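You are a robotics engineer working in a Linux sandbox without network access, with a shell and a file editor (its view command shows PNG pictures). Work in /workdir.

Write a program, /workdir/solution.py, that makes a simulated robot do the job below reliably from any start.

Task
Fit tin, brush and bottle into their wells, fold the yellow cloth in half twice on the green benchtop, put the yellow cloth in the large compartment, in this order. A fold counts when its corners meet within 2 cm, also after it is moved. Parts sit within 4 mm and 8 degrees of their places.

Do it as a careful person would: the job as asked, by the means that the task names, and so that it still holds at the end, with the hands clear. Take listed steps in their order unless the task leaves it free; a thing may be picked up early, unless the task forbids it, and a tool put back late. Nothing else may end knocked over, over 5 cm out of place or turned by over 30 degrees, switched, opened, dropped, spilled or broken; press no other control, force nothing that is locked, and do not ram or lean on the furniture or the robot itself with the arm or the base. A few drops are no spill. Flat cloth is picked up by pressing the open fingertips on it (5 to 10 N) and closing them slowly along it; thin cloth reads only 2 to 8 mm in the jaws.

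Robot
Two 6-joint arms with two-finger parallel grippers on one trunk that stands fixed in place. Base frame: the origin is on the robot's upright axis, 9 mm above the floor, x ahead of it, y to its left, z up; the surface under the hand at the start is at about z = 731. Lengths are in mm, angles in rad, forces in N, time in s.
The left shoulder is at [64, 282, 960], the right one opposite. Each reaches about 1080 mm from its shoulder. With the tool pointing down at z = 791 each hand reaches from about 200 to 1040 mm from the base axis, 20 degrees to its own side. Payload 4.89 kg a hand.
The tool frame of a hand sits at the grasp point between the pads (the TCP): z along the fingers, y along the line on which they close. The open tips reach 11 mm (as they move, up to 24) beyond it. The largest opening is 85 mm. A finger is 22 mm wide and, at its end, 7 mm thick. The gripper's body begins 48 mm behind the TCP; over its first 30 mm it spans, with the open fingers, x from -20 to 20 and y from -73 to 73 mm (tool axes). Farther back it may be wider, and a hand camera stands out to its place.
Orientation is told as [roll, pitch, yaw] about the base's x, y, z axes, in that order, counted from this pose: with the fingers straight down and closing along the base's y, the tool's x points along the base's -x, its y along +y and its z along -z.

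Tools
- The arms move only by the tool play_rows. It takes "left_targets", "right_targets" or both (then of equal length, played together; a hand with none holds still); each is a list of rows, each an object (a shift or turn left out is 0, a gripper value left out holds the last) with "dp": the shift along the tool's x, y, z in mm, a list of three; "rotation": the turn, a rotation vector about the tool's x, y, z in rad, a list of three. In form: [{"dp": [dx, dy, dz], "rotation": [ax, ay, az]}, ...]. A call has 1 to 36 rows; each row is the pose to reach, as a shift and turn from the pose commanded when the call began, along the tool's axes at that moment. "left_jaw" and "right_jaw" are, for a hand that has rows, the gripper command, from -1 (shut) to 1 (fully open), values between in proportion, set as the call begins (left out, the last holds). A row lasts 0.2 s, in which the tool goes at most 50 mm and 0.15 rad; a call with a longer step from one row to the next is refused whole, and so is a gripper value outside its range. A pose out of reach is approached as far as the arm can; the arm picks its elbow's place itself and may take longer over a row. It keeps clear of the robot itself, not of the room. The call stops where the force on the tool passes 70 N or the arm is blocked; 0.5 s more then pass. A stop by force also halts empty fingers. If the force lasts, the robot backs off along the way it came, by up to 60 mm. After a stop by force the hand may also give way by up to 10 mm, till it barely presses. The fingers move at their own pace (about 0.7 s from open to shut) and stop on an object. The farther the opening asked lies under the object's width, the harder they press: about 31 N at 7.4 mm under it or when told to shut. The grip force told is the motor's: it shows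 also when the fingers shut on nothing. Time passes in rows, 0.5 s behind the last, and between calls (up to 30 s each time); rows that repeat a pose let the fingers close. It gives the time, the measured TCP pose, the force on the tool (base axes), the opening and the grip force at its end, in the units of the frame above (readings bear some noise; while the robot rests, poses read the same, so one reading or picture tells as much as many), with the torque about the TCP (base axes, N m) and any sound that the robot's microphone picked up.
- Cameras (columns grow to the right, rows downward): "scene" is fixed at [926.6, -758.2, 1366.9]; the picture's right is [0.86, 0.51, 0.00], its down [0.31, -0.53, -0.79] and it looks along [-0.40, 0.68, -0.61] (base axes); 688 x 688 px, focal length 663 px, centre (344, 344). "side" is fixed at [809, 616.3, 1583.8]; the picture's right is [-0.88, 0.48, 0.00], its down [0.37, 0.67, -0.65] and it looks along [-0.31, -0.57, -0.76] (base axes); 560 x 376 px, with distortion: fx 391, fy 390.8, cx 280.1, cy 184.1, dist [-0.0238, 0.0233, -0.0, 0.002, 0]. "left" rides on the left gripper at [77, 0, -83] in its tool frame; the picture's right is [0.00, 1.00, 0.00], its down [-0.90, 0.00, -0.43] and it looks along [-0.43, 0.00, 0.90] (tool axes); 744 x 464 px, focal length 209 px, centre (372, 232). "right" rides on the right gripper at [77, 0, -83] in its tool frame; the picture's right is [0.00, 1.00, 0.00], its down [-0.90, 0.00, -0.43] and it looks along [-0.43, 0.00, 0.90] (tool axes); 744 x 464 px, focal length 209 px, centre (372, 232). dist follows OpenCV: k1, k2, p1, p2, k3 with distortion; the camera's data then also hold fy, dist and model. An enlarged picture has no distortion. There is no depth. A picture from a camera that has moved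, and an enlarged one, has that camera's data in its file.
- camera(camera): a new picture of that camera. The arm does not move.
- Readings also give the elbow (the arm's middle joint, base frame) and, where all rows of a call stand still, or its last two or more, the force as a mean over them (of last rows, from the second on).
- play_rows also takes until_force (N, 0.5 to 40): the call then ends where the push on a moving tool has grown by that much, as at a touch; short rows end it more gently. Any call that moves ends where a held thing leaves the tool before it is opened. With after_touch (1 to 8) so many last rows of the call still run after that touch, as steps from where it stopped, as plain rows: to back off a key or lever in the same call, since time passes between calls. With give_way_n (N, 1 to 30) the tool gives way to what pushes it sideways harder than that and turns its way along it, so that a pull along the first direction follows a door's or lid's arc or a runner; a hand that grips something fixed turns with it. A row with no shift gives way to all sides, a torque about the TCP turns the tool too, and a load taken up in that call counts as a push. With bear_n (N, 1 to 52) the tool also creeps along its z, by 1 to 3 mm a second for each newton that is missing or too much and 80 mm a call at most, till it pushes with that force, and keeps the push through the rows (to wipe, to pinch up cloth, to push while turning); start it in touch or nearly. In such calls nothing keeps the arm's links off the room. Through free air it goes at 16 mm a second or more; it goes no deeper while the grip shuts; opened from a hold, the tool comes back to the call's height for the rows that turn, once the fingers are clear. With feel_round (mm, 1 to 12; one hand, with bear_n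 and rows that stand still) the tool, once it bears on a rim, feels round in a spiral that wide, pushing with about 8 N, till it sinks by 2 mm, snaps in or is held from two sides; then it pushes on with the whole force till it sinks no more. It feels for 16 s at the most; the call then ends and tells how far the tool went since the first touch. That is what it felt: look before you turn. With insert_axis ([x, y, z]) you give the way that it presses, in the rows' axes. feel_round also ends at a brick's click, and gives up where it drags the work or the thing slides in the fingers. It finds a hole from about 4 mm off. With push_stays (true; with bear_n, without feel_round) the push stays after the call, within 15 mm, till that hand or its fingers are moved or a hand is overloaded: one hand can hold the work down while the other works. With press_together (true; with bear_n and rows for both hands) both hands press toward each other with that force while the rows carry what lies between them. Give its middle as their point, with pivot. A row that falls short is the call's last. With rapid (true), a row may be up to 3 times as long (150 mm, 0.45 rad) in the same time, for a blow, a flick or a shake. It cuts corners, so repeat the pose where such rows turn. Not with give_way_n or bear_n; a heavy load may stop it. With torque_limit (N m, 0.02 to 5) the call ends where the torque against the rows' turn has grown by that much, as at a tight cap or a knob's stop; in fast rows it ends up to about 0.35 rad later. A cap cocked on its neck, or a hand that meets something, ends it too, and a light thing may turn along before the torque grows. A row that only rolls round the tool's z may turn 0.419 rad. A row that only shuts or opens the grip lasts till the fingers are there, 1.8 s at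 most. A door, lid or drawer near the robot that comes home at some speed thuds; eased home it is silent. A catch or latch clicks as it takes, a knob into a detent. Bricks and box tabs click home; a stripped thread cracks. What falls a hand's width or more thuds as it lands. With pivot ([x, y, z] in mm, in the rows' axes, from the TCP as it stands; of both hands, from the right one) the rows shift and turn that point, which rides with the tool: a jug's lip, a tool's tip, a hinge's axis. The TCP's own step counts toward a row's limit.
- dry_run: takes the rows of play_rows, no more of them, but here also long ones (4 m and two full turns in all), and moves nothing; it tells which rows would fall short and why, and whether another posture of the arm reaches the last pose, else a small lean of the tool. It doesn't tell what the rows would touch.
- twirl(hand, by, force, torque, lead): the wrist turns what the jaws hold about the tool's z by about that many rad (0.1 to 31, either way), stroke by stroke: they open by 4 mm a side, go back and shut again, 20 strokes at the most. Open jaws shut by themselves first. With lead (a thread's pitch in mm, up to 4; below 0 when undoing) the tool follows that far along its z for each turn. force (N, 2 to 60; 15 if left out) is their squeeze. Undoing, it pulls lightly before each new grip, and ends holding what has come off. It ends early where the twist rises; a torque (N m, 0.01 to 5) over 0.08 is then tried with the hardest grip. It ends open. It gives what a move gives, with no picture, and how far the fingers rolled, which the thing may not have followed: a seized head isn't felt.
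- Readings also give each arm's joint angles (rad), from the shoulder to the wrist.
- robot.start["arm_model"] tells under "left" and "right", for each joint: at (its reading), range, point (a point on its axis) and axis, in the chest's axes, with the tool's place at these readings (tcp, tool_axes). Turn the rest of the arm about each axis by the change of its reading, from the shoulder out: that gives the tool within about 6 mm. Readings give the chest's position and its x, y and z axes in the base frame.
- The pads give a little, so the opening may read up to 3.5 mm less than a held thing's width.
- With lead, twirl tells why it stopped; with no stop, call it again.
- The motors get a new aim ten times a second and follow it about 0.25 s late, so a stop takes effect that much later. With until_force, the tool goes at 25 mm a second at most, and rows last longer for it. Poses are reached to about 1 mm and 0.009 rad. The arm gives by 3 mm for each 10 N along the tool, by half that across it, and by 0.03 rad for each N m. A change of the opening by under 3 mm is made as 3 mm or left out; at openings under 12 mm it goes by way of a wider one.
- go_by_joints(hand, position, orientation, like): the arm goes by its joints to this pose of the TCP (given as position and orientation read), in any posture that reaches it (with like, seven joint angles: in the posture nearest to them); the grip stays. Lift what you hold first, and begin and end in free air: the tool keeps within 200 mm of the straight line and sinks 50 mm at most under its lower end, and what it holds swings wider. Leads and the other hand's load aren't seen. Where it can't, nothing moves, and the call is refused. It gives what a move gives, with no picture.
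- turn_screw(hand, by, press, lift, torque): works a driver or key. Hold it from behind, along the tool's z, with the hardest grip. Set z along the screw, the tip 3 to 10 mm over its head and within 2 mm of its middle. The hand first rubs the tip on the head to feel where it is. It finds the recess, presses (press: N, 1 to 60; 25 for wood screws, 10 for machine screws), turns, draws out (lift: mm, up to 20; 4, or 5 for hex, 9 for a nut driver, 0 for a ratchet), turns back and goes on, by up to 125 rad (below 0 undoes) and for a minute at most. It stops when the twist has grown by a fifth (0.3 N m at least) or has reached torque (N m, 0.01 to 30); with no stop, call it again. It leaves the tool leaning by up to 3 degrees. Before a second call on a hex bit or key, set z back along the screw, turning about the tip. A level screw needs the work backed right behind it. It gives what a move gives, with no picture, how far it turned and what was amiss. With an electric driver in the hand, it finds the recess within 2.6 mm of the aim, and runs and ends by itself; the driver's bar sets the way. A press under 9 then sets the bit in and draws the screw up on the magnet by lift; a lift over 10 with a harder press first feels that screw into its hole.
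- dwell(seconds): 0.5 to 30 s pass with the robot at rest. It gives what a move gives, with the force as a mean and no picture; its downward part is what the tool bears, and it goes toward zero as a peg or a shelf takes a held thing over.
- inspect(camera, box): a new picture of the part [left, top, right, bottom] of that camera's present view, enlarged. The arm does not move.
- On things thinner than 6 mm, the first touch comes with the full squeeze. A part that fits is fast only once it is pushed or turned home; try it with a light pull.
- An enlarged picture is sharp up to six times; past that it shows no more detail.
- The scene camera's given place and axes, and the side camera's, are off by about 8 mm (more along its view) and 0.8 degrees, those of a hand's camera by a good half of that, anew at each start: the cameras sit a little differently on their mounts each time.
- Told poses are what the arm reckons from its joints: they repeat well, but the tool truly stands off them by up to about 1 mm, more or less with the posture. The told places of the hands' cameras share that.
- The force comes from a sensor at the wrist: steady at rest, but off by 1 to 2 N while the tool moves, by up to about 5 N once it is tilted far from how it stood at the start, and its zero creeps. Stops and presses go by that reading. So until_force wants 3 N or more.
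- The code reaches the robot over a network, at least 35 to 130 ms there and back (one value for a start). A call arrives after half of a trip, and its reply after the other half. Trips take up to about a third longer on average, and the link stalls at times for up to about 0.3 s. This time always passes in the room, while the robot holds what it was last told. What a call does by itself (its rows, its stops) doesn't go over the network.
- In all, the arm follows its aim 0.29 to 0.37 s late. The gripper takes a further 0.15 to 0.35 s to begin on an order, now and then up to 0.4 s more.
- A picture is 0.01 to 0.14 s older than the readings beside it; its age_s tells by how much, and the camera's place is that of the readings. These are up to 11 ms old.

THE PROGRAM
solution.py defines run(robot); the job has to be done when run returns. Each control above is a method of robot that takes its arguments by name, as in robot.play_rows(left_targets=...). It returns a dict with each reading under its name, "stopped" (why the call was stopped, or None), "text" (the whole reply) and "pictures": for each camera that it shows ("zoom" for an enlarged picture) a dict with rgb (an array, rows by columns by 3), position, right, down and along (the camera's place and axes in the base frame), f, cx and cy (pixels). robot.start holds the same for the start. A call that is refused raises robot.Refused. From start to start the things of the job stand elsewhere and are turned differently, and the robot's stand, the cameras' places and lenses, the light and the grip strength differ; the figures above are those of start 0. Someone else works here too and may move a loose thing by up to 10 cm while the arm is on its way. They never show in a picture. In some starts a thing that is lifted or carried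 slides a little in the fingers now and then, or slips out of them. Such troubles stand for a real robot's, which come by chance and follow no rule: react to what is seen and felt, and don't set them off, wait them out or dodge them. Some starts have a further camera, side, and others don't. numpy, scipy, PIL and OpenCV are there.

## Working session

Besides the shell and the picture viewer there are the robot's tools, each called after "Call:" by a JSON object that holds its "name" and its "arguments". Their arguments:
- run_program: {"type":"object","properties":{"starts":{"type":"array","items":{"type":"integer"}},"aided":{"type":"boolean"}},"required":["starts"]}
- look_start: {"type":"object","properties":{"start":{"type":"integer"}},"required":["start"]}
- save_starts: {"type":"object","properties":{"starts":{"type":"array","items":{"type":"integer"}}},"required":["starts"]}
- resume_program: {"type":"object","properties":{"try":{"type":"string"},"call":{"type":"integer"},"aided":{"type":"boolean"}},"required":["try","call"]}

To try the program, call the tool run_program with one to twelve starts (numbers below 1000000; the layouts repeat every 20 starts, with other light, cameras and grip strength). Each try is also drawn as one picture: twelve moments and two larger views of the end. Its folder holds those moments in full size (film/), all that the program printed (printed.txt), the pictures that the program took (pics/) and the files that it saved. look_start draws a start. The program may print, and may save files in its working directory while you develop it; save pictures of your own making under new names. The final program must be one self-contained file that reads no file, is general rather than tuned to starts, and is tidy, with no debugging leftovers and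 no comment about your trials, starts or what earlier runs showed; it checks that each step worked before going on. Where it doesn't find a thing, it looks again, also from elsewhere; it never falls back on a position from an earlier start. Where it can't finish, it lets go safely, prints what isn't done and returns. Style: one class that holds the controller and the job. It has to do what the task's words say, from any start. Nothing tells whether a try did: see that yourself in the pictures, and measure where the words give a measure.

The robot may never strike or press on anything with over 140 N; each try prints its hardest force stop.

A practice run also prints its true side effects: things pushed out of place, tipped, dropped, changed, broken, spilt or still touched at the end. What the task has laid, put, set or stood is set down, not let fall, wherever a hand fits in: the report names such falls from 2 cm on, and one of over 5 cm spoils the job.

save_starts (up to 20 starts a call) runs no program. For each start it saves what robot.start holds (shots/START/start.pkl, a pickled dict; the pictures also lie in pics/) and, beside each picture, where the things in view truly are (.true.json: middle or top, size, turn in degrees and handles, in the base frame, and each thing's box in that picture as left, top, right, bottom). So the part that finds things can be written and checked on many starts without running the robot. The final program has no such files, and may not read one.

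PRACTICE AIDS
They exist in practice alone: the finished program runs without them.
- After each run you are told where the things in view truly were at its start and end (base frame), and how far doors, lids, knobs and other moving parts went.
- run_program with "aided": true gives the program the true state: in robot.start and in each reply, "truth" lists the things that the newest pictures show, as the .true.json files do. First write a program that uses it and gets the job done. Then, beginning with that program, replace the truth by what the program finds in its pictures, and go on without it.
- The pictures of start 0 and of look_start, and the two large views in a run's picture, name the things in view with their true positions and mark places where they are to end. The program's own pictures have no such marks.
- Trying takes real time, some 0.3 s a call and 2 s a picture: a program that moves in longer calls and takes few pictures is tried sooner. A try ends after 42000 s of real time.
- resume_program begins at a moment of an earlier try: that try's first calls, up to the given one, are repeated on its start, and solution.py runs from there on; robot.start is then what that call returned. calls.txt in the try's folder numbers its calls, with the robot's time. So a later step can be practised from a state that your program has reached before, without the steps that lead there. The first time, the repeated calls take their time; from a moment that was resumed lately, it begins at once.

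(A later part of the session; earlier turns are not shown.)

```bash
cd /workdir && for s in 6 8; do echo == $s; tac runs/086_start$s/log.txt | sed '/^REOPEN/q' | tac | grep -v "^  File\|^    " | sed 's/ [0-9]*s\] (.*open//;s/SEE /\n/;s/quad //;s/\. / /g;s/  */ /g;s/lay_out //;s/pinch //;s/stopped in row.*//' | tr -d "'" | paste -sd' ' | sed 's/  \[\([0-9]\{3\}\) \([01]\.\)/\n\1 \2/g' | cut -c1-150; done; for r in 085 086; do grep -h "lay_out" runs/${r}_*/log.txt | awk '{print $2}' | sort | uniq -c | paste -sd' '; done; grep -h "TEXT" runs/086_*/log.txt | cut -c1-130 | sed 's/[0-9]\+/N/g' | sort | uniq -c | sort -rn | head -5
```

```text
== 6
REOPEN
465 0.24 [157 161 149 170.] stray 14 [ 3 2 14 8.]  [None] [3.5]  trail
478 0.28 [166 164 127 247.] stray 35 [35 11 23 9.]  [l0:1, r1:82] [1.6, 2.4]  True 238.0
496 0.26 [124 203 102 264.] stray 18 [18 10 5 7.]  [l0:1, r1:56] [1.9, 0.0]
510 0.26 [123 220 95 256.] stray 15 [12 9 8 13.]  [l0:6, r3:10] [1.9, 4.1]  True 230.0
528 0.51 [299 218 172 271.] stray 43 [ 43 38 1 -10.]  [l2:46, r3:45] [2.4, 2.4]  True 267.0
548 0.81 [277 307 254 312.] stray 37 [14 4 37 -0.]  [l1:36, r0:2] [2.4, 1.9]  True 248.0
567 0.96 [313 313 306 315.] stray 40 [ 5 26 4 40.]  iron  iron
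596 0.98 [315 314 308 316.] stray 24 [ 3 24 3 12.]  iron
613 0.99 [313 315 310 317.] stray 24 [ 2 24 2 5.]  [l2:1, r3:22] [2.7, 2.7]  True 261.0
632 0.97 [307 313 313 314.] stray 29 [29 4 13 5.]  iron  iron
659 0.99 [311 317 312 315.] stray 13 [13 4 12 4.]  iron
674 0.99 [314 316 310 316.] stray 14 [14 4 12 4.]  [l1:12, r0:1] [2.4, 1.9]  True 276.0
693 0.97 [314 317 310 312.] stray 20 [ 2 20 6 17.]  iron  iron  iron
732 0.99 [313 319 310 312.] stray 20 [ 2 20 5 4.]  [l2:0, r3:15] [2.4, 2.7]  True 266.0
751 0.97 [310 311 310 316.] stray 29 [29 4 15 5.]  STOP 762   iron  iron
778 0.98 [312 318 310 315.] stray 18 [14 4 18 3.]  iron
793 0.99 [313 316 308 318.] stray 17 [12 4 17 4.]  [l1:16, r0:1] [2.7, 1.9]  True 262.0 END 1908.8 real 3334.426929473877 cpu 12.501683972
== 8
REOPEN
194 0.24 [149 167 161 170.] stray 8 [-2 5 1 8.]  [None] [2.4]  trail
205 0.32 [126 362 172 202.] stray 49 [ 3 49 15 33.]  [l3:91, r1:54] [2.9, 2.4]  True 299.0
223 0.49 [230 282 121 271.] stray 21 [-12 8 11 1.]  [l3:67, r2:1] [2.9, 0.0]
235 0.51 [238 306 122 275.] stray 18 [-11 16 17 9.]  [l2:1, r1:46] [1.9, 2.9]  True 237.0
251 0.6 [266 182 274 254.] stray 27 [-14 6 19 11.]  [l2:28, r1:19] [2.9, 7.2]  True 238.0
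267 0.75 [265 255 281 293.] stray 23 [11 17 23 -0.]  [l2:18, r3:25] [2.9, 3.6]  True 260.0
284 0.92 [320 318 292 295.] stray 39 [25 9 39 8.]  [l1:14, r0:2] [3.1, 1.9]  True 250.0
300 0.95 [316 314 300 312.] stray 43 [ 6 24 1 43.]  iron  iron  iron
342 0.97 [309 314 306 315.] stray 18 [ 3 18 2 18.]  iron  iron
370 0.98 [314 312 310 314.] stray 28 [ 2 17 1 28.]  [l2:3, r3:20] [1.9, 2.4]  True 278.0
387 0.98 [314 314 312 313.] stray 31 [29 5 31 3.]  iron  iron
416 0.97 [313 315 303 315.] stray 29 [15 5 29 3.]  iron
433 0.97 [315 315 304 315.] stray 29 [10 5 29 2.]  iron
450 0.98 [315 314 306 316.] stray 27 [ 9 5 27 2.]  [l1:28, r0:2] [3.6, 1.9]  True 262.0
467 0.97 [316 314 306 312.] stray 37 [ 6 18 1 37.]  iron  iron  iron
508 0.97 [309 313 308 318.] stray 33 [ 5 13 2 33.]  iron  iron
535 0.98 [311 315 309 315.] stray 31 [ 3 14 2 31.]  [l2:2, r3:9] [1.9, 2.9]  True 278.0 END 1362.3 real 2268.033798933029 cpu 8.547873375
      6 False     116 True
      7 False     113 True
      2    TEXT N ['heard: thud']
      2    TEXT N ["left hand (row N: the arm would meet the robot's body; short by N.N mm and N.N rad)"]
      2    TEXT N ["left hand (row N: the arm would meet the robot's body; short by N.N mm and N.N rad"]
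      1    TEXT N ['heard: thud, thud']
```

```bash
cd /workdir && ls && wc -l src/*.py && cat src/00_head.py src/60_fold.py src/90_job.py
```

```text
__pycache__
a1.py
a10.py
a11.py
a12.py
a13.py
a14.py
a2.py
a3.py
a4.py
a5.py
a6.py
a7.py
a8.py
a9.py
b1.py
b2.py
b3.pk
b3.py
b4.py
b5.py
b6.py
b7.py
b8.py
b9.py
build.sh
c1.py
c2.py
c3.py
c4.py
c5.py
core.py
crop.py
d1.py
d2.py
d3.py
dev.py
ed.py
exp
geo.py
kin.py
lg.sh
looks.sh
mk.sh
mont.py
names.py
pics
runs
scan.pk
scan.py
scan2.py
scan3.py
sh.sh
shots
solution.py
src
src_old_047
src_old_053
src_old_060
src_old_079
start0
t1.py
util.py
view
  183 src/00_head.py
  151 src/10_motion.py
  147 src/20_camera.py
  134 src/30_survey.py
  327 src/40_parts.py
  306 src/50_spread.py
  190 src/60_fold.py
   50 src/90_job.py
 1488 total
"""Packs a boot-care box: tin, brush and bottle go into their wells, then the yellow cloth is
spread, folded in half twice and laid into the large compartment.

Lengths are in mm, angles in rad. A hand's pose is [x, y, z, yaw, lean_x, lean_y]: the fingers
point down, leaning toward the horizontal vector `lean` by its length. A place on the bench is
[x, y, angle].
"""
import cv2
import numpy as np
from scipy import ndimage
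from scipy.optimize import least_squares
from scipy.spatial.transform import Rotation

HANDS = ("left", "right")
SIDE = {"left": 1.0, "right": -1.0}
OTHER = {"left": "right", "right": "left"}
OPEN = 85.0
BENCH_AREA = ((700.0, 0.0), (450.0, 900.0))  # middle and half size of the area in which things are looked for

# The box, measured from the middle of its insert: first toward the insert's outer long side,
# then along the insert toward the tin's well.
INSERT_HALF = (40.0, 103.0)
INSERT_HEIGHT, FLOOR_HEIGHT = 28.0, 4.0
BOX_MIDDLE, BOX_HALF = (-103.0, 0.0), (146.0, 106.0)
COMPARTMENT_MIDDLE, COMPARTMENT_HALF = (-143.0, 0.0), 102.0
WELL_DEPTH = 10.0

# half: half length and half width of the outline seen from above, which lies at `outline_z`;
# width: across the jaws; tips: height of the fingertips over the part's foot while it is held.
PARTS = {
    "tin": dict(half=(28.0, 28.0), outline_z=21.5, height=25.0, width=56.0, tips=13.5,
                well=68.0, well_half=(29.0, 29.0)),
    "brush": dict(half=(40.0, 17.0), outline_z=22.0, height=28.0, width=34.0, tips=13.0,
                  well=-12.0, well_half=(18.0, 41.0)),
    "bottle": dict(half=(10.0, 10.0), outline_z=61.5, height=66.0, width=30.0, tips=18.0,
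                   well=-81.0, well_half=(16.0, 16.0)),
}
# The same for parts that have fallen over, with the quarter turns that set them upright.
FALLEN = {
    "tin": dict(outline_z=23.0, height=25.0, width=56.0, tips=6.0, turns=2),
    "brush": dict(outline_z=32.0, height=34.0, width=80.0, tips=6.0, turns=1),
    "bottle": dict(outline_z=22.0, height=30.0, width=30.0, tips=6.0, turns=1),
}
CARRYING_HEIGHT = 18.0

HEAP_HEIGHT = 85.0
CLOTH_SIDE = 305.0
LAYING_LEAN = 0.7
RIDGE_INSET = 14.0  # how far from its ends the midline is pinched
HALVED = ((-157, -20), (157, -20), (157, 140), (-157, 140))  # the halved cloth, seen from between the fingertips
FACE_GRIP = (24.0, -12.0)  # where it is gripped for the second fold, seen from its near open corner
LANDING_SHIFT = (4.0, 2.0)
TWO_LAYERS = 2.15  # the jaws stay wider than this on two layers of cloth
MOST_SHORTFALL = 13.5  # how far a layer may end from the rim near corners that are to meet

# The midline's way to its place as the hanging halves are laid down: aside, height and lean.
LAYING_WAY = ((300, 165, 0.55), (200, 115, 0.6), (60, 45, 0.7), (0, 15, 0.7))

# The left jaws' way, seen from the halved cloth's near open corner: ahead, aside, height and opening;
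# then the height to which the right hand raises that end meanwhile. The lower finger skims the bench.
SCOOPING_LEAN = 1.0
SCOOPING_WAY = ((0, -72, 50, 66, 15), (8, -72, 33, 66, 80), (57, -72, 33, 66, 80), (57, -48, 33, 66, 55),
                (47, -48, 25, 44, 50), (39, -48, 18, 22, 45), (37, -19, 17, 22, 28))

# The fingertips' way around the second crease: ahead and up in lengths of the flap, the left hand's
# lean, the right hand's share of half a turn, and its lean.
FOLDING_ARC = ((-0.8, 0.36, 0.65, 0.15, 0.95), (-0.4, 0.74, 0.2, 0.35, 1.2), (0.0, 0.95, -0.15, 0.55, 1.2),
               (0.45, 0.8, -0.55, 0.78, 1.1), (0.8, 0.41, -0.7, 0.93, 0.85), (0.93, 0.21, -0.7, 1.0, 0.8),
               (1.0, 0.13, -0.7, 1.0, 0.8))

# The closed corner's way around the compartment's middle: ahead, aside, height and turn. The cloth
# trails along the near wall and is then swung square.
STOWING_WAY = ((-115, 220, 70, -2.0), (-75, 110, 100, -1.55), (-45, -20, 110, -1.4), (10, -40, 90, -1.05),
               (52, -53, 45, -0.8), (73, -69, 14, -0.8))


def vec(*values):
    return np.array(values, float)


def norm(v):
    return np.linalg.norm(v, axis=-1)


def unit(v):
    return np.asarray(v, float) / np.maximum(norm(v), 1e-9)[..., None]


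def heading(angle):
    return vec(np.cos(angle), np.sin(angle))


def bearing(v):
    return np.arctan2(v[1], v[0])


def wrap(angle, period=2 * np.pi):
    return (angle + period / 2) % period - period / 2


def turned(points, angle):
    return np.asarray(points, float) @ np.array([heading(angle), heading(angle + np.pi / 2)])


def placed(points, place):
    return turned(points, place[2]) + place[:2]


def rectangle(half):
    return np.array([(-1, -1), (1, -1), (1, 1), (-1, 1)]) * np.asarray(half, float)


def pose(xy, z, yaw=0.0, lean=(0.0, 0.0)):
    return vec(xy[0], xy[1], z, yaw, lean[0], lean[1])


def at_height(q, z):
    return pose(q, z, q[3], q[4:])


def drawn_back(q, distance):
    """The pose moved against the direction in which its fingers point."""
    return q - np.append(distance * tool_axes(q)[:, 2], np.zeros(3))


def tool_axes(q):
    turn = Rotation.from_rotvec([q[5], -q[4], 0]) * Rotation.from_rotvec([0, 0, q[3]])
    return turn.as_matrix() @ np.diag([-1.0, 1.0, -1.0])


def tip_length(opening):
    """How far the fingertips reach beyond the grasp point at this opening."""
    return np.interp(opening, [0, 20, 40, 60, 85], [23.8, 24.1, 22.3, 18.8, 10.8])


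def contour(points):
    return np.ascontiguousarray(points, np.float32)


def extent(points):
    """The middle, the short side and the long side of the smallest rectangle around the points."""
    corners = np.float64(cv2.boxPoints(cv2.minAreaRect(contour(points))))
    return corners.mean(axis=0), *sorted((corners[1] - corners[0], corners[2] - corners[1]), key=norm)


def area_around(points, margin):
    return (points.max(axis=0) + points.min(axis=0)) / 2, np.ptp(points, axis=0) / 2 + margin


def resampled(polygon, step):
    """Evenly spaced points along a closed polygon, counter-clockwise."""
    if cv2.contourArea(contour(polygon), oriented=True) < 0:
        polygon = polygon[::-1]
    ring = np.vstack([polygon, polygon[:1]])
    along = np.append(0, np.cumsum(norm(np.diff(ring, axis=0))))
    marks = np.arange(0, along[-1] - step / 2, step)
    return np.column_stack([np.interp(marks, along, coordinate) for coordinate in ring.T])


def depth_inside(polygon, point):
    """Distance of a point from a polygon's rim, negative outside."""
    return cv2.pointPolygonTest(contour(polygon), (float(point[0]), float(point[1])), True)


class BootCareJob:
    """The controller and the job. A step that cannot be finished raises RuntimeError."""

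    def __init__(self, robot):
        self.robot = robot
        self.reading = robot.start
        self.asked = dict.fromkeys(HANDS, OPEN)
        self.mount = {hand: np.zeros(6) for hand in HANDS}
        self.bench_z = 740.0
        self.bench = None
        self.box = None
        self.places = {}
        self.seated = []
        self.heap = None
        self.stage = None
        self.ridge = None
        self.let_go_at = [vec(0, 0)]
        self.stowed = False


    # ------------------------------------------------------- folding the cloth

    def choose_ridge(self):
        """The place where the cloth's midline is laid: it points away from the robot, with the halves to its
        left. It lies between the arms, as near as bench and box allow."""
        def merit(ridge):
            on_bench = min(depth_inside(self.bench, corner) for corner in placed(HALVED, ridge))
            off_box = min(self.wall_distance(point) for point in resampled(placed(HALVED, ridge), 40))
            return 5 * min(on_bench - 8, 0) + 3 * min(off_box - 110, 0) - norm(ridge[:2] - (590, 70))

        self.ridge = max((vec(x, y, 0.08) for x in range(590, 780, 5) for y in range(30, 200, 10)), key=merit)

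    def halving_paths(self, corners):
        """For each hand the poses that pinch its end of the cloth's midline, lift it and lay it down."""
        near, far = (corners[0] + corners[3]) / 2, (corners[1] + corners[2]) / 2
        start, half = vec(*(near + far) / 2, bearing(far - near)), norm(far - near) / 2 - RIDGE_INSET
        stops = [(start, height, 0) for height in (0, 40, LAYING_WAY[0][1])]
        stops += [(vec(*placed((0, aside), self.ridge), self.ridge[2]), height, lean) for aside, height, lean in LAYING_WAY]
        return {hand: [self.reaching(hand, placed((SIDE[hand] * (half + min(height, 2)), 0), place), height, place[2] + yaw,
                                     turned((0, lean), place[2]), None if height else heading(place[2]))
                       for place, height, lean in stops] for hand, yaw in zip(HANDS, (0, np.pi))}

    def quartering_paths(self, corners, held):
        """For each hand the poses of the second fold, when the right one holds the halved cloth at `held`."""
        crease = vec(*(corners[2] + corners[3]) / 2, bearing(corners[2] - corners[3]))
        corner, held = turned(np.array([corners[3], held]) - crease[:2], -crease[2])
        paths = {hand: [] for hand in HANDS}

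        def add(hand, xy, height, yaw, lean):
            paths[hand].append(self.reaching(hand, placed(xy, crease), height, crease[2] + yaw, turned(lean, crease[2])))

        for ahead, aside, height, _, lift in SCOOPING_WAY:
            add("left", corner + (ahead, aside), height, -np.pi / 2, (SCOOPING_LEAN, 0))
            add("right", held + (lift - 15) * vec(0.35, 0.22), lift, np.pi, (0, LAYING_LEAN))
        grip = corner + FACE_GRIP
        for ahead, up, lean, roll, tilt in FOLDING_ARC:
            shift = (1 + ahead) / 2 * vec(*LANDING_SHIFT)
            add("left", grip * (-ahead, 1) + shift, -up * grip[0], -np.pi / 2, (lean, 0))
            add("right", held * (-ahead, 1) + shift, -up * held[0], (1 - roll) * np.pi, (0, tilt))
        return paths

    def carry_cloth(self, paths, legs):
        """Takes the cloth in both hands along legs (first pose, last pose, step) of their paths. Tells
        whether both held it all the way."""
        return all(all(map(self.has_cloth, HANDS))
                   and self.move({hand: path[first:last] for hand, path in paths.items()}, step, rest=2)
                   for first, last, step in legs) and all(map(self.has_cloth, HANDS))

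    def halve(self, corners):
        """The first fold: pinches up the cloth's midline until both halves hang side by side, and lays
        them down together. The right hand keeps its hold. Tells whether they were laid."""
        paths = self.halving_paths(corners)
        self.withdraw(*HANDS)
        self.pinch({hand: path[0] for hand, path in paths.items()}, 44)
        if not self.carry_cloth(paths, ((1, 2, 8), (2, 4, 20), (4, None, 28))):
            return False
        self.release(["left"])
        return True

    def scoop(self, paths):
        """Takes both near open corners of the halved cloth into the left hand. Tells whether it has them."""
        gaps = [stop[3] for stop in SCOOPING_WAY]
        if not (self.has_cloth("right") and self.travel("left", paths["left"][0], gaps[0])):
            return False
        for i in range(1, len(gaps)):
            self.move({hand: path[i] for hand, path in paths.items()}, 5, {"left": gaps[i]}, until_force=20)
        self.grip({"left": 0})
        return self.has_cloth("left", TWO_LAYERS)

    def quarter(self, corners):
        """The second fold: the right hand holds the near end of the first crease, the left one takes the
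        corners beside it, and both turn that half over. Tells whether it was laid."""
        paths = self.quartering_paths(corners, self.fingertips("right")[:2])
        if not (self.scoop(paths) and self.carry_cloth(paths, ((len(SCOOPING_WAY), None, 15),))
                and self.has_cloth("left", TWO_LAYERS)):
            return False
        self.release(HANDS)
        return True

    def pat(self, corners):
        """Presses the folded cloth's open corners flat, coming down on them from within."""
        tip, outward = corners[2], unit(corners[2] - corners[0])
        inset = next(inset for inset in range(7, 120) if self.wall_distance(tip - inset * outward) > 19)
        hand, ground = self.handier(tip), self.ground(tip - inset * outward)
        way = [self.reaching(hand, tip - (inset + more) * outward, ground + height, self.easy_yaw(hand, tip, bearing(outward)))
               for more, height in ((30, 36), (2, 18), (0, 9))]
        self.travel(hand, way[0], 0)
        self.move({hand: way[1:]}, step=5, until_force=6)
        self.grip({hand: 0}, rows=8, bear_n=18)
        self.draw_off([hand])

    def layer_edges(self, view, outline):
        """Points along the edges of layers that show within the cloth's outline: thin straight lines
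        that stand out from its weave."""
        cell = 0.5
        colours, points = self.plan_view(view, *area_around(outline, 5), self.bench_z + 3, cell)
        depth = ndimage.distance_transform_edt(self.region(outline, points)) * cell
        shade, inside = np.log(colours[..., 0] + colours[..., 1]), np.float32(depth > 2)
        smooth = cv2.GaussianBlur(shade * inside, (0, 0), 3) / (cv2.GaussianBlur(inside, (0, 0), 3) + 1e-6)
        offsets, lines = np.dstack(np.mgrid[-20:21, -20:21]) * cell, np.zeros(depth.shape, bool)
        for angle in np.arange(0, np.pi, np.pi / 18):
            across, along = np.moveaxis(turned(offsets, angle), -1, 0)
            bell = np.exp(-(across / 0.8) ** 2 / 2 - (along / 4.0) ** 2 / 2)
            strength = np.hypot(*(cv2.filter2D(inside * (shade - smooth), -1, np.float32(bell * wave(1.6 * across)))
                                  for wave in (np.cos, np.sin)))
            lines |= strength > 6 * np.median(strength[depth > 4])
        edges = self.blobs(lines & (depth > 4), points, least=8)
        return np.vstack([outline] + [edge for edge in edges if cv2.minEnclosingCircle(edge)[1] > 8])

    def pull(self, pin, way, distance):
        """One fingertip pins the lower layers beside the top one while the closing jaws draw that along."""
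        hand, across = self.handier(pin), turned(way, np.pi / 2)
        yaw = self.easy_yaw(hand, pin, bearing(across))
        self.press_on({hand: self.reaching(hand, pin - 35 * way, 4, yaw, -0.02 * way, across)}, 70, force=6)
        steps = int(distance / 6) + 1
        for opening in np.linspace(70, 70 - distance, steps + 1)[1:]:
            self.move({hand: self.where(hand) + pose(way * distance / steps / 2, 0)}, jaws={hand: opening}, rest=2, bear_n=6)
        self.draw_off([hand])

    def judge_fold(self, fold, outline, view):
        """The folded cloth's corners; by how much it is too wide or out of shape; and, near its open
        corners, the point where a layer falls shortest of the rim."""
        corners, stray = self.cloth_corners(outline)
        widths = norm(corners[fold["targets"]] - corners[fold["carried"]])
        width = max(widths.mean(), *(widths[np.isin(fold["targets"], fold["open_corners"])] - 1))
        edges = self.layer_edges(view, outline)
        depths = np.array([depth_inside(corners, point) for point in edges])
        near = norm(edges[:, None] - corners[fold["open_corners"]]).min(axis=1) < 60
        excess = max(2 * (width - fold["widest"]), 144 - widths.min(), stray - 17, depths.max() - 48)
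        return corners, excess, edges[np.argmax(depths * near)]

    def true_up(self, fold, expected, leeway):
        """Checks a fold and draws a short top layer out. Gives the corners if they meet, else None."""
        for pulls_left in (3, 2, 1, 0):
            corners, excess, shortest = self.judge_fold(fold, *self.see_cloth(expected))
            shortfall = depth_inside(corners, shortest)
            if max(excess, shortfall - MOST_SHORTFALL) < leeway:
                return corners
            if not (pulls_left and MOST_SHORTFALL < shortfall < 35 and excess < 12):
                return None
            rim = resampled(corners, 0.5)
            way = unit(rim[norm(rim - shortest).argmin()] - shortest)
            corner = corners[norm(corners - shortest).argmin()]
            along = unit(shortest + shortfall * way - corner)
            self.pull(corner + 27 * along - 9 * way, way, shortfall)
            expected = corners

    def fold_twice(self, expected, leeway):
        """Spreads the cloth and folds it. Gives the corners of the packet, or None if it came out badly."""
        made, corners = 0, self.spread(expected)
        for _ in range(5):
            if corners is None or made == len(FOLDS):
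                return corners
            made += self.fold_over(FOLDS[made], corners)
            corners = self.true_up(FOLDS[made - 1], corners, leeway) if made else self.spread(corners)
        return None

    def draw_in(self, closed, outward):
        """Takes the folded cloth by its closed corner and draws it over the rim into the large compartment.
        Gives the place where it let go."""
        hold, middle = closed - 11 * outward, vec(*placed(COMPARTMENT_MIDDLE, self.box), self.box[2])
        yaw = self.easy_yaw("right", hold, bearing(outward), 2 * np.pi)
        way = [self.tip_pose(placed((ahead, aside), middle), height, yaw + wrap(self.box[2] + turn - yaw))
               for ahead, aside, height, turn in STOWING_WAY]
        aside = turned(hold - middle[:2], -middle[2])[1]
        passed = sum(stop[1] > aside - 20 for stop in STOWING_WAY[:3])
        if self.pinch({"right": self.tip_pose(hold, self.ground(hold), yaw)}, 46):
            if self.move({"right": [self.tip_pose(hold, 48, yaw)] + way[passed:3]}, step=15):
                self.move({"right": way[3:]}, step=15, until_force=8)
        hold = self.fingertips("right")[:2]
        self.release(["right"])
        return hold

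    def stow(self, corners, leeway):
        """Puts the folded cloth into the large compartment. Tells whether it lies there with its corners met."""
        closed, outward = corners[0], unit(corners[0] - corners[2])
        for _ in range(4):
            if self.wall_distance(closed - 11 * outward) < 32:
                break
            hold = self.draw_in(closed, outward)
            self.measure_box()
            outline, view = self.see_cloth(corners + hold - corners[0])
            reach = abs(turned(outline - self.box[:2], -self.box[2]) - COMPARTMENT_MIDDLE).max(axis=1)
            if reach.max() < COMPARTMENT_HALF + 5 and np.sum(reach > COMPARTMENT_HALF - 3) < 10:
                corners, excess, shortest = self.judge_fold(FOLDS[-1], outline, view)
                return max(excess - 7, depth_inside(corners, shortest) - MOST_SHORTFALL - 1.5) < leeway
            closed = min((outline[i] for i, _ in self.cloth_tips(outline)), key=lambda tip: norm(tip - hold), default=hold)
            outward = unit(closed - outline.mean(axis=0))
        return False

    # ------------------------------------------------------------------- job

    def pack_cloth(self):
        """Folds and stows the cloth; one whose corners do not meet is opened and folded afresh."""
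        self.choose_stage()
        for attempt in range(12):
            leeway = np.clip(attempt - 3, 0, 3)
            corners = self.fold_twice(self.stage_corners() if attempt else self.heap, leeway)
            if corners is not None:
                self.measure_box()
                self.stowed = self.stow(corners, leeway)
                if self.stowed:
                    return
            self.shake_out()
        raise RuntimeError("the cloth's corners would not meet")

    def pack_parts(self):
        """Fits the parts that are not in their wells, in their order."""
        self.seated = [name for name in self.seated if self.sits_in_well(name)]
        for name in PARTS:
            if name not in self.seated:
                self.fit_into_well(name)

    def clear_hands(self):
        """Sets down whatever is still held and takes both hands off the bench."""
        for hand in HANDS:
            if self.asked[hand] == 0 and self.opening(hand) > 1:
                self.touch_down(hand, self.bench_z + 25)
                self.let_go(hand)
        for hand in HANDS:
            self.withdraw(hand)

    def run(self):
        try:
            self.survey()
            self.pack_parts()
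            self.pack_parts()  # a later part may have jolted an earlier one
            self.pack_cloth()
            self.pack_parts()
        except (RuntimeError, self.robot.Refused) as trouble:
            undone = [f"fitting the {name} into its well" for name in PARTS if name not in self.seated]
            undone += [] if self.stowed else ["folding the cloth twice", "putting it into the large compartment"]
            print(f"Stopped, as {trouble}. Not done: {', '.join(undone)}.")
        finally:
            self.clear_hands()


def run(robot):
    BootCareJob(robot).run()
```

```bash
cd /workdir && cat mk.sh build.sh dev.py exp/z0.py exp/z2.py exp/m0.py exp/h1.py; ls exp
```

```text
#!/bin/bash
# usage: mk.sh X [mark.pk]
cd /workdir; cat exp/z0.py exp/$1.py > exp/_.py; ./build.sh exp/_.py $2
mkdir -p /tmp/000_start0 && cd /tmp/000_start0 && python3 -c "import runpy;runpy.run_path('/workdir/solution.py');print('import ok')"
#!/bin/bash
# usage: build.sh [experiment.py [mark.pk ...]]
cd /workdir; cat src/*.py > core.py
if [ -z "$1" ]; then cp core.py solution.py; exit; fi
cat core.py dev.py > solution.py
if [ -n "$2" ]; then python3 -c "
import sys,zlib,base64
print('BLOB =', repr(base64.b64encode(zlib.compress(open(sys.argv[1],'rb').read())).decode()))" $2 >> solution.py; fi
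cat $1 >> solution.py; python3 -m py_compile solution.py


# ---------------- development harness (not part of the final program)
import pickle, time, traceback, functools, base64, zlib
np.set_printoptions(precision=2, suppress=True, linewidth=220)
_LOG = open('log.txt', 'w')
def log(*a):
    _LOG.write(' '.join(str(x) for x in a) + '\n'); _LOG.flush()
def brief(x):
    if isinstance(x, dict) and 'image' in x: return f"<view {x.get('n')}>"
    if isinstance(x, dict): return '{' + ', '.join(f'{k}:{brief(v)}' for k, v in x.items()) + '}'
    if isinstance(x, np.ndarray): return str(x).replace('\n', '') if x.size <= 16 else f'<{x.shape}>'
    if isinstance(x, (tuple, list)): return '(' + ', '.join(brief(v) for v in x[:8]) + ')'
    if isinstance(x, (float, np.floating)): return '%.2f' % x
    if callable(x): return 'fn'
    return str(x)
class Spy:
    def __init__(s, robot):
        s.robot = robot; s.start = robot.start; s.Refused = robot.Refused; s.n = 0; s.truth = {}; s.pic = None; s.note(robot.start)
    def note(s, r):
        for x in r.get('truth') or []: s.truth[x['name']] = x
        if r.get('pictures'): s.pic = list(r['pictures'].values())[0]
    def __getattr__(s, name):
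        def call(**kw):
            r = getattr(s.robot, name)(**kw); s.n += 1; s.note(r)
            if r.get('stopped') and 'as much as was asked' not in r['stopped']: log('   STOP', s.n, r['stopped'])
            extra = [l for l in r['text'].split('\n') if 'sound' in l or 'heard' in l or 'short' in l or 'felt' in l]
            if extra and name != 'dry_run': log('   TEXT', s.n, [l[:10] + l[l.find('('):][:75] if '(' in l else l for l in extra])
            return r
        return call
class Dev(BootCareJob):
    depth = 0
    def __init__(s, robot):
        super().__init__(Spy(robot))
    def state(s): return {k: v for k, v in s.__dict__.items() if k not in ('robot', 'reading', 'depth') and not callable(v)}
    def mark(s, tag):
        pickle.dump(dict(state=s.state(), call=s.robot.n, start={k: ({c: {a: (b if a != 'rgb' else b.shape) for a, b in p.items()} for c, p in v.items()} if k == 'pictures' else v) for k, v in s.robot.start.items() if k in ('arm_model', 'pictures')}), open(f'mark_{tag}.pk', 'wb')); log('MARK', tag, 'call', s.robot.n)
    def restore(s, blob):
        d = pickle.loads(zlib.decompress(base64.b64decode(blob))); s.__dict__.update(d['state'])
        st = dict(s.robot.start); st['arm_model'] = d['start']['arm_model']
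        st['pictures'] = {c: dict(p, rgb=np.zeros(p['rgb'], np.uint8)) for c, p in d['start']['pictures'].items()}
        s.robot.start = st
        s.reading = s.robot.dwell(seconds=0.5)
    def look(s, hand, *a, **k):
        v = super().look(hand, *a, **k); v['n'] = s.robot.n
        cv2.imwrite(f'v{s.robot.n:03d}.png', s.robot.pic['rgb'][:, :, ::-1])
        pickle.dump(dict(view={k: x for k, x in v.items() if k != 'image'}, truth=dict(s.robot.truth), state=s.state(), where={h: s.where(h) for h in HANDS}, width={h: s.opening(h) for h in HANDS}), open(f'v{s.robot.n:03d}.pkl', 'wb'))
        return v
    def true(s, key):
        for n, t in s.robot.truth.items():
            if key in n: return t
    def tell(s, key):
        t = s.true(key)
        return '' if not t else str({k: t[k] for k in ('centre', 'yaw', 'tilt', 'own_corners', 'lies_open', 'top_z', 'top') if k in t}).replace('.0', '').replace("'", '')
def trace(*names):
    for name in names:
        def make(name, f):
            @functools.wraps(f)
            def g(s, *a, **k):
                s.depth += 1
                try: r = f(s, *a, **k)
                finally: s.depth -= 1
                key = next((x for x in a if isinstance(x, str) and x in PARTS), None)
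                log(' ' * s.depth + f"[{s.robot.n} {s.reading['time']:.0f}s] {name}({', '.join(brief(x) for x in a)}) -> {brief(r)}", s.tell(key) if key else '')
                return r
            return g
        setattr(Dev, name, make(name, getattr(Dev, name)))
def guarded(f):
    def run(robot):
        s = Dev(robot); t = time.time()
        try: f(s)
        except Exception: log(traceback.format_exc()); print(traceback.format_exc().strip().split('\n')[-1][:200])
        log('END', s.reading['time'], 'real', time.time() - t, 'cpu', time.process_time())
    return run
def cheat(s):
    t = s.true('benchtop'); s.bench_z = t['top'][2]; a = np.radians(t['yaw'] + 90)
    s.bench = placed(rectangle((345, 610)), vec(*t['top'][:2], a))
    s.box = vec(*(vec(*s.true('care box')['centre'][:2]) + 103 * heading(a)), a)
    s.T = vec(*t['top'][:2], a)
def tplace(s, name):
    t = s.true(name); return vec(*t['centre'][:2], np.radians(t['yaw']))
def after(name, g):
    f = getattr(Dev, name)
    def w(s, *a, **k):
        r = f(s, *a, **k); g(s, r, *a); return r
    setattr(Dev, name, w)
def before(name, g):
    f = getattr(Dev, name)
    def w(s, *a, **k):
        g(s, *a); return f(s, *a, **k)
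    setattr(Dev, name, w)
import os
RUN = int(os.path.basename(os.getcwd())[:3]); START = int(os.path.basename(os.getcwd()).split('start')[1])
def tovu(s, p): return turned(np.asarray(p)[..., :2] - s.T[:2], -s.T[2])
def own(s): return np.array(s.true('cloth')['own_corners'])
def now(s): return f"[{s.robot.n} {s.reading['time']:.0f}s]"
def fmt(P): return ' '.join('(%d %d %d)' % tuple(np.round(x)) for x in P)
def vuz(s): c = own(s); return np.column_stack([tovu(s, c), c[:, 2] - s.bench_z])
def R(s, tag):
    if not getattr(s, 'folding', 0): return
    p = vuz(s)[s.order]; base = p[0, :2].copy()
    if s.folding == 1: p[:2, :2] -= base; p[2:, :2] -= p[3, :2].copy(); log('REL', tag, fmt(p), 'base', base.round())
    else: p[:, :2] = turned(p[:, :2] - p[0, :2], np.pi / 4 - bearing(p[:, :2].mean(0) - tovu(s, s.true('cloth')['centre']))); log('REL', tag, fmt(p), 'xy %d' % norm(p[:, None, :2] - p[None, :, :2]).max(), '3d %d' % norm(p[:, None] - p[None]).max(), 'base', base.round())
def _sv(s, *a): t = s.true('benchtop'); s.T = vec(*t['top'][:2], np.radians(t['yaw'] + 90))
before('survey', _sv); after('survey', lambda s, r: (log('places', s.places, 'z err %.1f' % (s.bench_z - s.true('benchtop')['top'][2])), s.mark('survey')))
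def _fo(s, r, view, image, outline, place, z, spans):
    if spans == (8, 4, 2): log('    fit dz %.1f share %.2f' % (r[1] - z, r[3]))
after('fit_outline', _fo)
trace('locate', 'fit_part', 'take', 'carry', 'lower_into_well', 'sits_in_well', 'stand_up', 'set_aside', 'search', 'nudge')
after('lying_place', lambda s, r, name, *a: r is not None and log('LYING', r, s.tell(name)))
after('calibrate', lambda s, r, h: r or log('CALIBRATION FAILED', h))
def _mb(s, r):
    t = s.true('care box'); log(now(s), 'box', s.box, 'err', (placed(BOX_MIDDLE, s.box) - t['centre'][:2]).round(1))
after('measure_box', _mb)
def _see(s, r, *a):
    outline = r[0]; cs, stray = s.cloth_corners(outline)
    pickle.dump(dict(outline=outline, own=own(s), z=s.bench_z, view=s.robot.n, stage=s.stage, open=s.true('cloth')['lies_open'], let_go_at=s.let_go_at), open(f'o{s.robot.n:03d}.pk', 'wb'))
    log('SEE', now(s), fmt(vuz(s)), 'open', s.true('cloth')['lies_open'], 'quad', norm(cs - np.roll(cs, -1, 0)).round(), 'stray %.0f' % stray, np.round([-depth_inside(outline, c) for c in cs]) if stray < 50 else '')
after('see_cloth', _see)
def _pp(s, r, hand, point, *a):
    d = norm(own(s)[:, :2] - point); s.picks = dict(getattr(s, 'picks', None) or {}, **{hand: '%s%d:%d' % (hand[0], d.argmin(), d.min())})
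after('pinch_pose', _pp)
def _pinch(s, r, G, *a):
    if getattr(s, 'folding', 0): pass
    else: log('  pinch', [(getattr(s, 'picks', None) or {}).get(h) for h in G], [s.opening(h) for h in G])
after('pinch', _pinch)
after('lay_out', lambda s, r: log('  lay_out', r, np.round(norm(s.let_go_at[0] - s.let_go_at[-1]))))
after('trail', lambda s, r, *a: log('  trail')); after('iron', lambda s, r, *a: log('  iron'))
def _spread(s, *a): s.folding = 0; s.picks = {}
before('spread', _spread); before('shake_out', lambda s: (_spread(s), log('REOPEN')))
def _flat(s, r, *a):
    s.cycle = getattr(s, 'cycle', -1) + 1
    if r is not None: s.corners = r; s.mark(f'flat{s.cycle}')
after('spread', _flat)
def _b1(s, c, *a):
    s.folding = 1; s.corners = c; o = own(s)[:, :2]; s.order = [int(norm(o - c[i]).argmin()) for i in (1, 2, 3, 0)]
def _b2(s, c, *a): s.corners = c; s.mark(f'once{s.cycle}'); s.folding = 2; s.own0 = vuz(s)[s.order]
before('halve', _b1); before('quarter', _b2)
for _n in ('halve', 'quarter'): after(_n, lambda s, r, *a: R(s, 'fold%d' % s.folding) if r else log('LOST'))
def inhand(s):
    q = s.where('left'); A = tool_axes(q); return (own(s)[s.order[2:]] - q[:3]) @ A - (0, 0, 23.8)
after('scoop', lambda s, *a: (tipshot(s, 'left', f'tip{s.cycle}'), log('WIDTHS', [s.opening(h) for h in HANDS], fmt(inhand(s)))))
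before('release', lambda s, *a: (R(s, 'down'), getattr(s, 'folding', 0) and log('W', [s.opening(h) for h in HANDS])))
after('draw_in', lambda s, r, *a: R(s, 'stowed'))
after('judge_fold', lambda s, r, *a: log('JUDGE excess %.0f short %.0f' % (r[1], depth_inside(r[0], r[2]))))
def _st(s, c, *a): s.corners = c; s.mark(f'twice{s.cycle}')
before('stow', _st); after('stow', lambda s, r, *a: (log('STOW', r, now(s)), s.mark(f'boxed{s.cycle}')))
before('pack_cloth', lambda s: s.mark('parts'))
def verdict(s):
    for name in PARTS:
        t = s.true(name); log('VERDICT', name, (vec(*t['centre'][:2]) - s.well(name)[:2]).round(1), 'foot %.0f' % (t['foot_top_z'][0] - s.bench_z), 'tilt', t['tilt'])
after('pat', lambda s, r, *a: R(s, 'patted'))
def misdrop(name, offset, height):
    real = Dev.lower_into_well; done = []
    def f(s, n, standing):
        if n != name or done: return real(s, n, standing)
        done.append(1); w = s.well(n); g = pose(w[:2] + turned(offset, s.box[2]), standing, s.easy_yaw('right', w, w[2]))
        s.carry('right', n, g); s.move({'right': at_height(g, standing + height)}, until_force=5); log('MISDROP', name)
    Dev.lower_into_well = f
@guarded
def run(s):
    if START == 29: misdrop('brush', (55, 0), 44)
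    try: s.run()
    finally: verdict(s); R(s, 'final')
def snap(s, tag, at, half=230, cam='scene'):
    if cam not in s.robot.start['pictures']: cam = 'scene'
    p = s.robot.start['pictures'][cam]
    c = vec(at[0], at[1], s.bench_z + at[2]); d = c - p['position']; z = d @ p['along']
    x, y, r = p['cx'] + p['f'] * (d @ p['right']) / z, p['cy'] + p['f'] * (d @ p['down']) / z, p['f'] * half / z
    H, W = p['rgb'].shape[:2]
    box = [int(np.clip(x - r, 0, W - 40)), int(np.clip(y - r * .7, 0, H - 40)), int(np.clip(x + r, 40, W)), int(np.clip(y + r * .7, 40, H))]
    cv2.imwrite(f'{tag}.png', s.robot.inspect(camera=cam, box=box)['pictures']['zoom']['rgb'][:, :, ::-1])
def tipshot(s, h, tag):
    cv2.imwrite(f'{tag}.png', s.robot.inspect(camera=h, box=[272, 180, 472, 305])['pictures']['zoom']['rgb'][:, :, ::-1])
def up(q, d): return at_height(q, q[2] + d)
def clear_parts(s):
    spots = [placed(p, s.T) for p in ((-300, 570), (-200, 570), (-100, 570), (0, 570), (100, 570), (-300, 470))]
    for name in PARTS:
        part = PARTS[name]
        for _ in range(3):
            p = tplace(s, name)
            if tovu(s, p)[1] > min(tovu(s, s.stage)[1] + 380, 520): break
            for n in PARTS: s.places[n] = tplace(s, n)
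            g = pose(p, s.bench_z + 4 + tip_length(part['width']), s.grasp_yaw('left', name, p))
            s.travel('left', at_height(g, g[2] + 75), part['width'] + 16)
            if norm((tplace(s, name) - p)[:2]) > 3: continue
            s.move({'left': g}, step=15); s.grip({'left': 0})
            spot = next(x for x in spots if min(norm(x - tplace(s, n)[:2]) for n in PARTS) > 85)
            e = pose(spot, g[2] + 5, s.arm_bearing('left', spot))
            s.move({'left': [up(g, 100), up(e, 95), up(e, 15)]}); s.move({'left': e}, step=8); s.grip({'left': 85}, rows=3); s.rise('left', 130)
def begin(s):
    cheat(s); s.heap = own(s)[:, :2]
    for hand in ('right', 'left'): any(s.calibrate(hand) for _ in range(3))
    s.choose_stage(); clear_parts(s); s.mark('parts'); s.heap = np.array(s.true('cloth')['corners'])[:, :2]
def quadof(s, c, turn=0.0): return s.cloth_corners(s.see_cloth(c)[0], turn)[0]
_mv2 = Dev.move
def _move2(s, goals, *a, **k):
    r = _mv2(s, goals, *a, **k)
    if getattr(s, 'verbose', 0): R(s, 'mv')
    return r
Dev.move = _move2
def snap(s, tag, at, half=230, cam='scene'):
    if cam not in s.robot.start['pictures']: cam = 'scene'
    p = s.robot.start['pictures'][cam]
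    c = vec(at[0], at[1], s.bench_z + at[2]); d = c - p['position']; z = d @ p['along']
    x, y, r = p['cx'] + p['f'] * (d @ p['right']) / z, p['cy'] + p['f'] * (d @ p['down']) / z, p['f'] * half / z
    H, W = p['rgb'].shape[:2]
    box = [int(np.clip(x - r, 0, W - 40)), int(np.clip(y - r * .7, 0, H - 40)), int(np.clip(x + r, 40, W)), int(np.clip(y + r * .7, 40, H))]
    cv2.imwrite(f'{tag}.png', s.robot.inspect(camera=cam, box=box)['pictures']['zoom']['rgb'][:, :, ::-1])
def tipshot(s, h, tag):
    cv2.imwrite(f'{tag}.png', s.robot.inspect(camera=h, box=[272, 180, 472, 305])['pictures']['zoom']['rgb'][:, :, ::-1])
def up(q, d): return at_height(q, q[2] + d)
def clear_parts(s):
    spots = [placed(p, s.T) for p in ((-300, 570), (-200, 570), (-100, 570), (0, 570), (100, 570), (-300, 470))]
    for name in PARTS:
        part = PARTS[name]
        for _ in range(3):
            p = tplace(s, name)
            if tovu(s, p)[1] > min(tovu(s, s.stage)[1] + 380, 520): break
            for n in PARTS: s.places[n] = tplace(s, n)
            g = pose(p, s.bench_z + 4 + tip_length(part['width']), s.grasp_yaw('left', name, p))
            s.travel('left', at_height(g, g[2] + 75), part['width'] + 16)
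            if norm((tplace(s, name) - p)[:2]) > 3: continue
            s.move({'left': g}, step=15); s.grip({'left': 0})
            spot = next(x for x in spots if min(norm(x - tplace(s, n)[:2]) for n in PARTS) > 85)
            e = pose(spot, g[2] + 5, s.arm_bearing('left', spot))
            s.move({'left': [up(g, 100), up(e, 95), up(e, 15)]}); s.move({'left': e}, step=8); s.grip({'left': 85}, rows=3); s.rise('left', 130)
def begin(s):
    cheat(s); s.heap = own(s)[:, :2]
    for hand in ('right', 'left'): any(s.calibrate(hand) for _ in range(3))
    s.choose_stage(); clear_parts(s); s.mark('parts'); s.heap = np.array(s.true('cloth')['corners'])[:, :2]
def quadof(s, c, turn=0.0): return s.cloth_corners(s.see_cloth(c)[0], turn)[0]
_mv2 = Dev.move
def _move2(s, goals, *a, **k):
    r = _mv2(s, goals, *a, **k)
    if getattr(s, 'verbose', 0): R(s, 'mv')
    return r
Dev.move = _move2
WAYS = [STOWING_WAY,
        ((-115, 220, 55, -2.0), (-75, 110, 62, -1.55), (-25, -68, 62, -1.4), (25, -72, 50, -1.05), (58, -62, 30, -0.8), (72, -72, 14, -0.8)),
        ((-115, 220, 70, -2.0), (-75, 110, 100, -1.55), (-45, -20, 110, -1.4), (10, -40, 90, -1.05), (52, -56, 45, -0.8), (72, -72, 14, -0.8))]
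def cyc(s, c, n, cycle):
    global STOWING_WAY
    if c is None: return
    if not s.halve(c): return s.give_up_hold()
    c = quadof(s, placed(HALVED, s.ridge)); log('corners', fmt(np.column_stack([turned(c - s.ridge[:2], -s.ridge[2]), np.zeros(4)])))
    if norm(c - placed(HALVED, s.ridge)).max() > 45: return s.give_up_hold()
    snap(s, f'once{cycle}', vec(*c.mean(0), 0), 230)
    if not s.quarter(c): return s.give_up_hold()
    c = quadof(s, placed(rectangle((80, 80)) + (78, 60), s.ridge))
    if abs(norm(c - np.roll(c, 1, 0)) - 160).max() > 25: return
    s.pat(c, 2); c = quadof(s, c); snap(s, f'twice{cycle}', vec(*c.mean(0), 0), 140); s.corners = c; s.mark(f'twice{cycle}')
    k = (1, 2, 1, 2, 0)[n % 5]; STOWING_WAY = WAYS[k]; log('VARIANT', k)
    hold = s.draw_in(c[0], unit(c[0] - c[2])); c = quadof(s, placed(rectangle((80, 80)) + COMPARTMENT_MIDDLE, s.box), 1.5)
    log('INBOX', fmt(np.column_stack([turned(c - s.box[:2], -s.box[2]) - COMPARTMENT_MIDDLE, np.zeros(4)])))
    s.pat(c, 2); c = quadof(s, c, 1.5); snap(s, f'boxed{cycle}', vec(*c.mean(0), 0), 140)
@guarded
def run(s):
    begin(s); s.choose_ridge(); log('ridge', s.ridge, 'stage', s.stage); expected = s.heap; t0 = time.time()
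    for cycle in range(6):
        cyc(s, s.spread(expected), START + cycle, cycle)
        if time.time() - t0 > 1800: break
        s.shake_out(); expected = s.stage_corners()
_.py
b1.py
b2.py
base.py
c1.py
c2.py
c3.py
c4.py
c5.py
c6.py
cl.py
e1.py
e2.py
e3.py
f2.py
f3.py
g1.py
g2.py
g3.py
h1.py
h2.py
i1.py
k1.py
m0.py
m1.py
m2.py
m3.py
m4.py
m5.py
m6.py
n0.py
n1.py
n2.py
n3.py
old_fold.txt
p1.py
p2.py
q0.py
q1.py
r1.py
s1.py
s2.py
v0.py
z0.py
z1.py
z2.py
```

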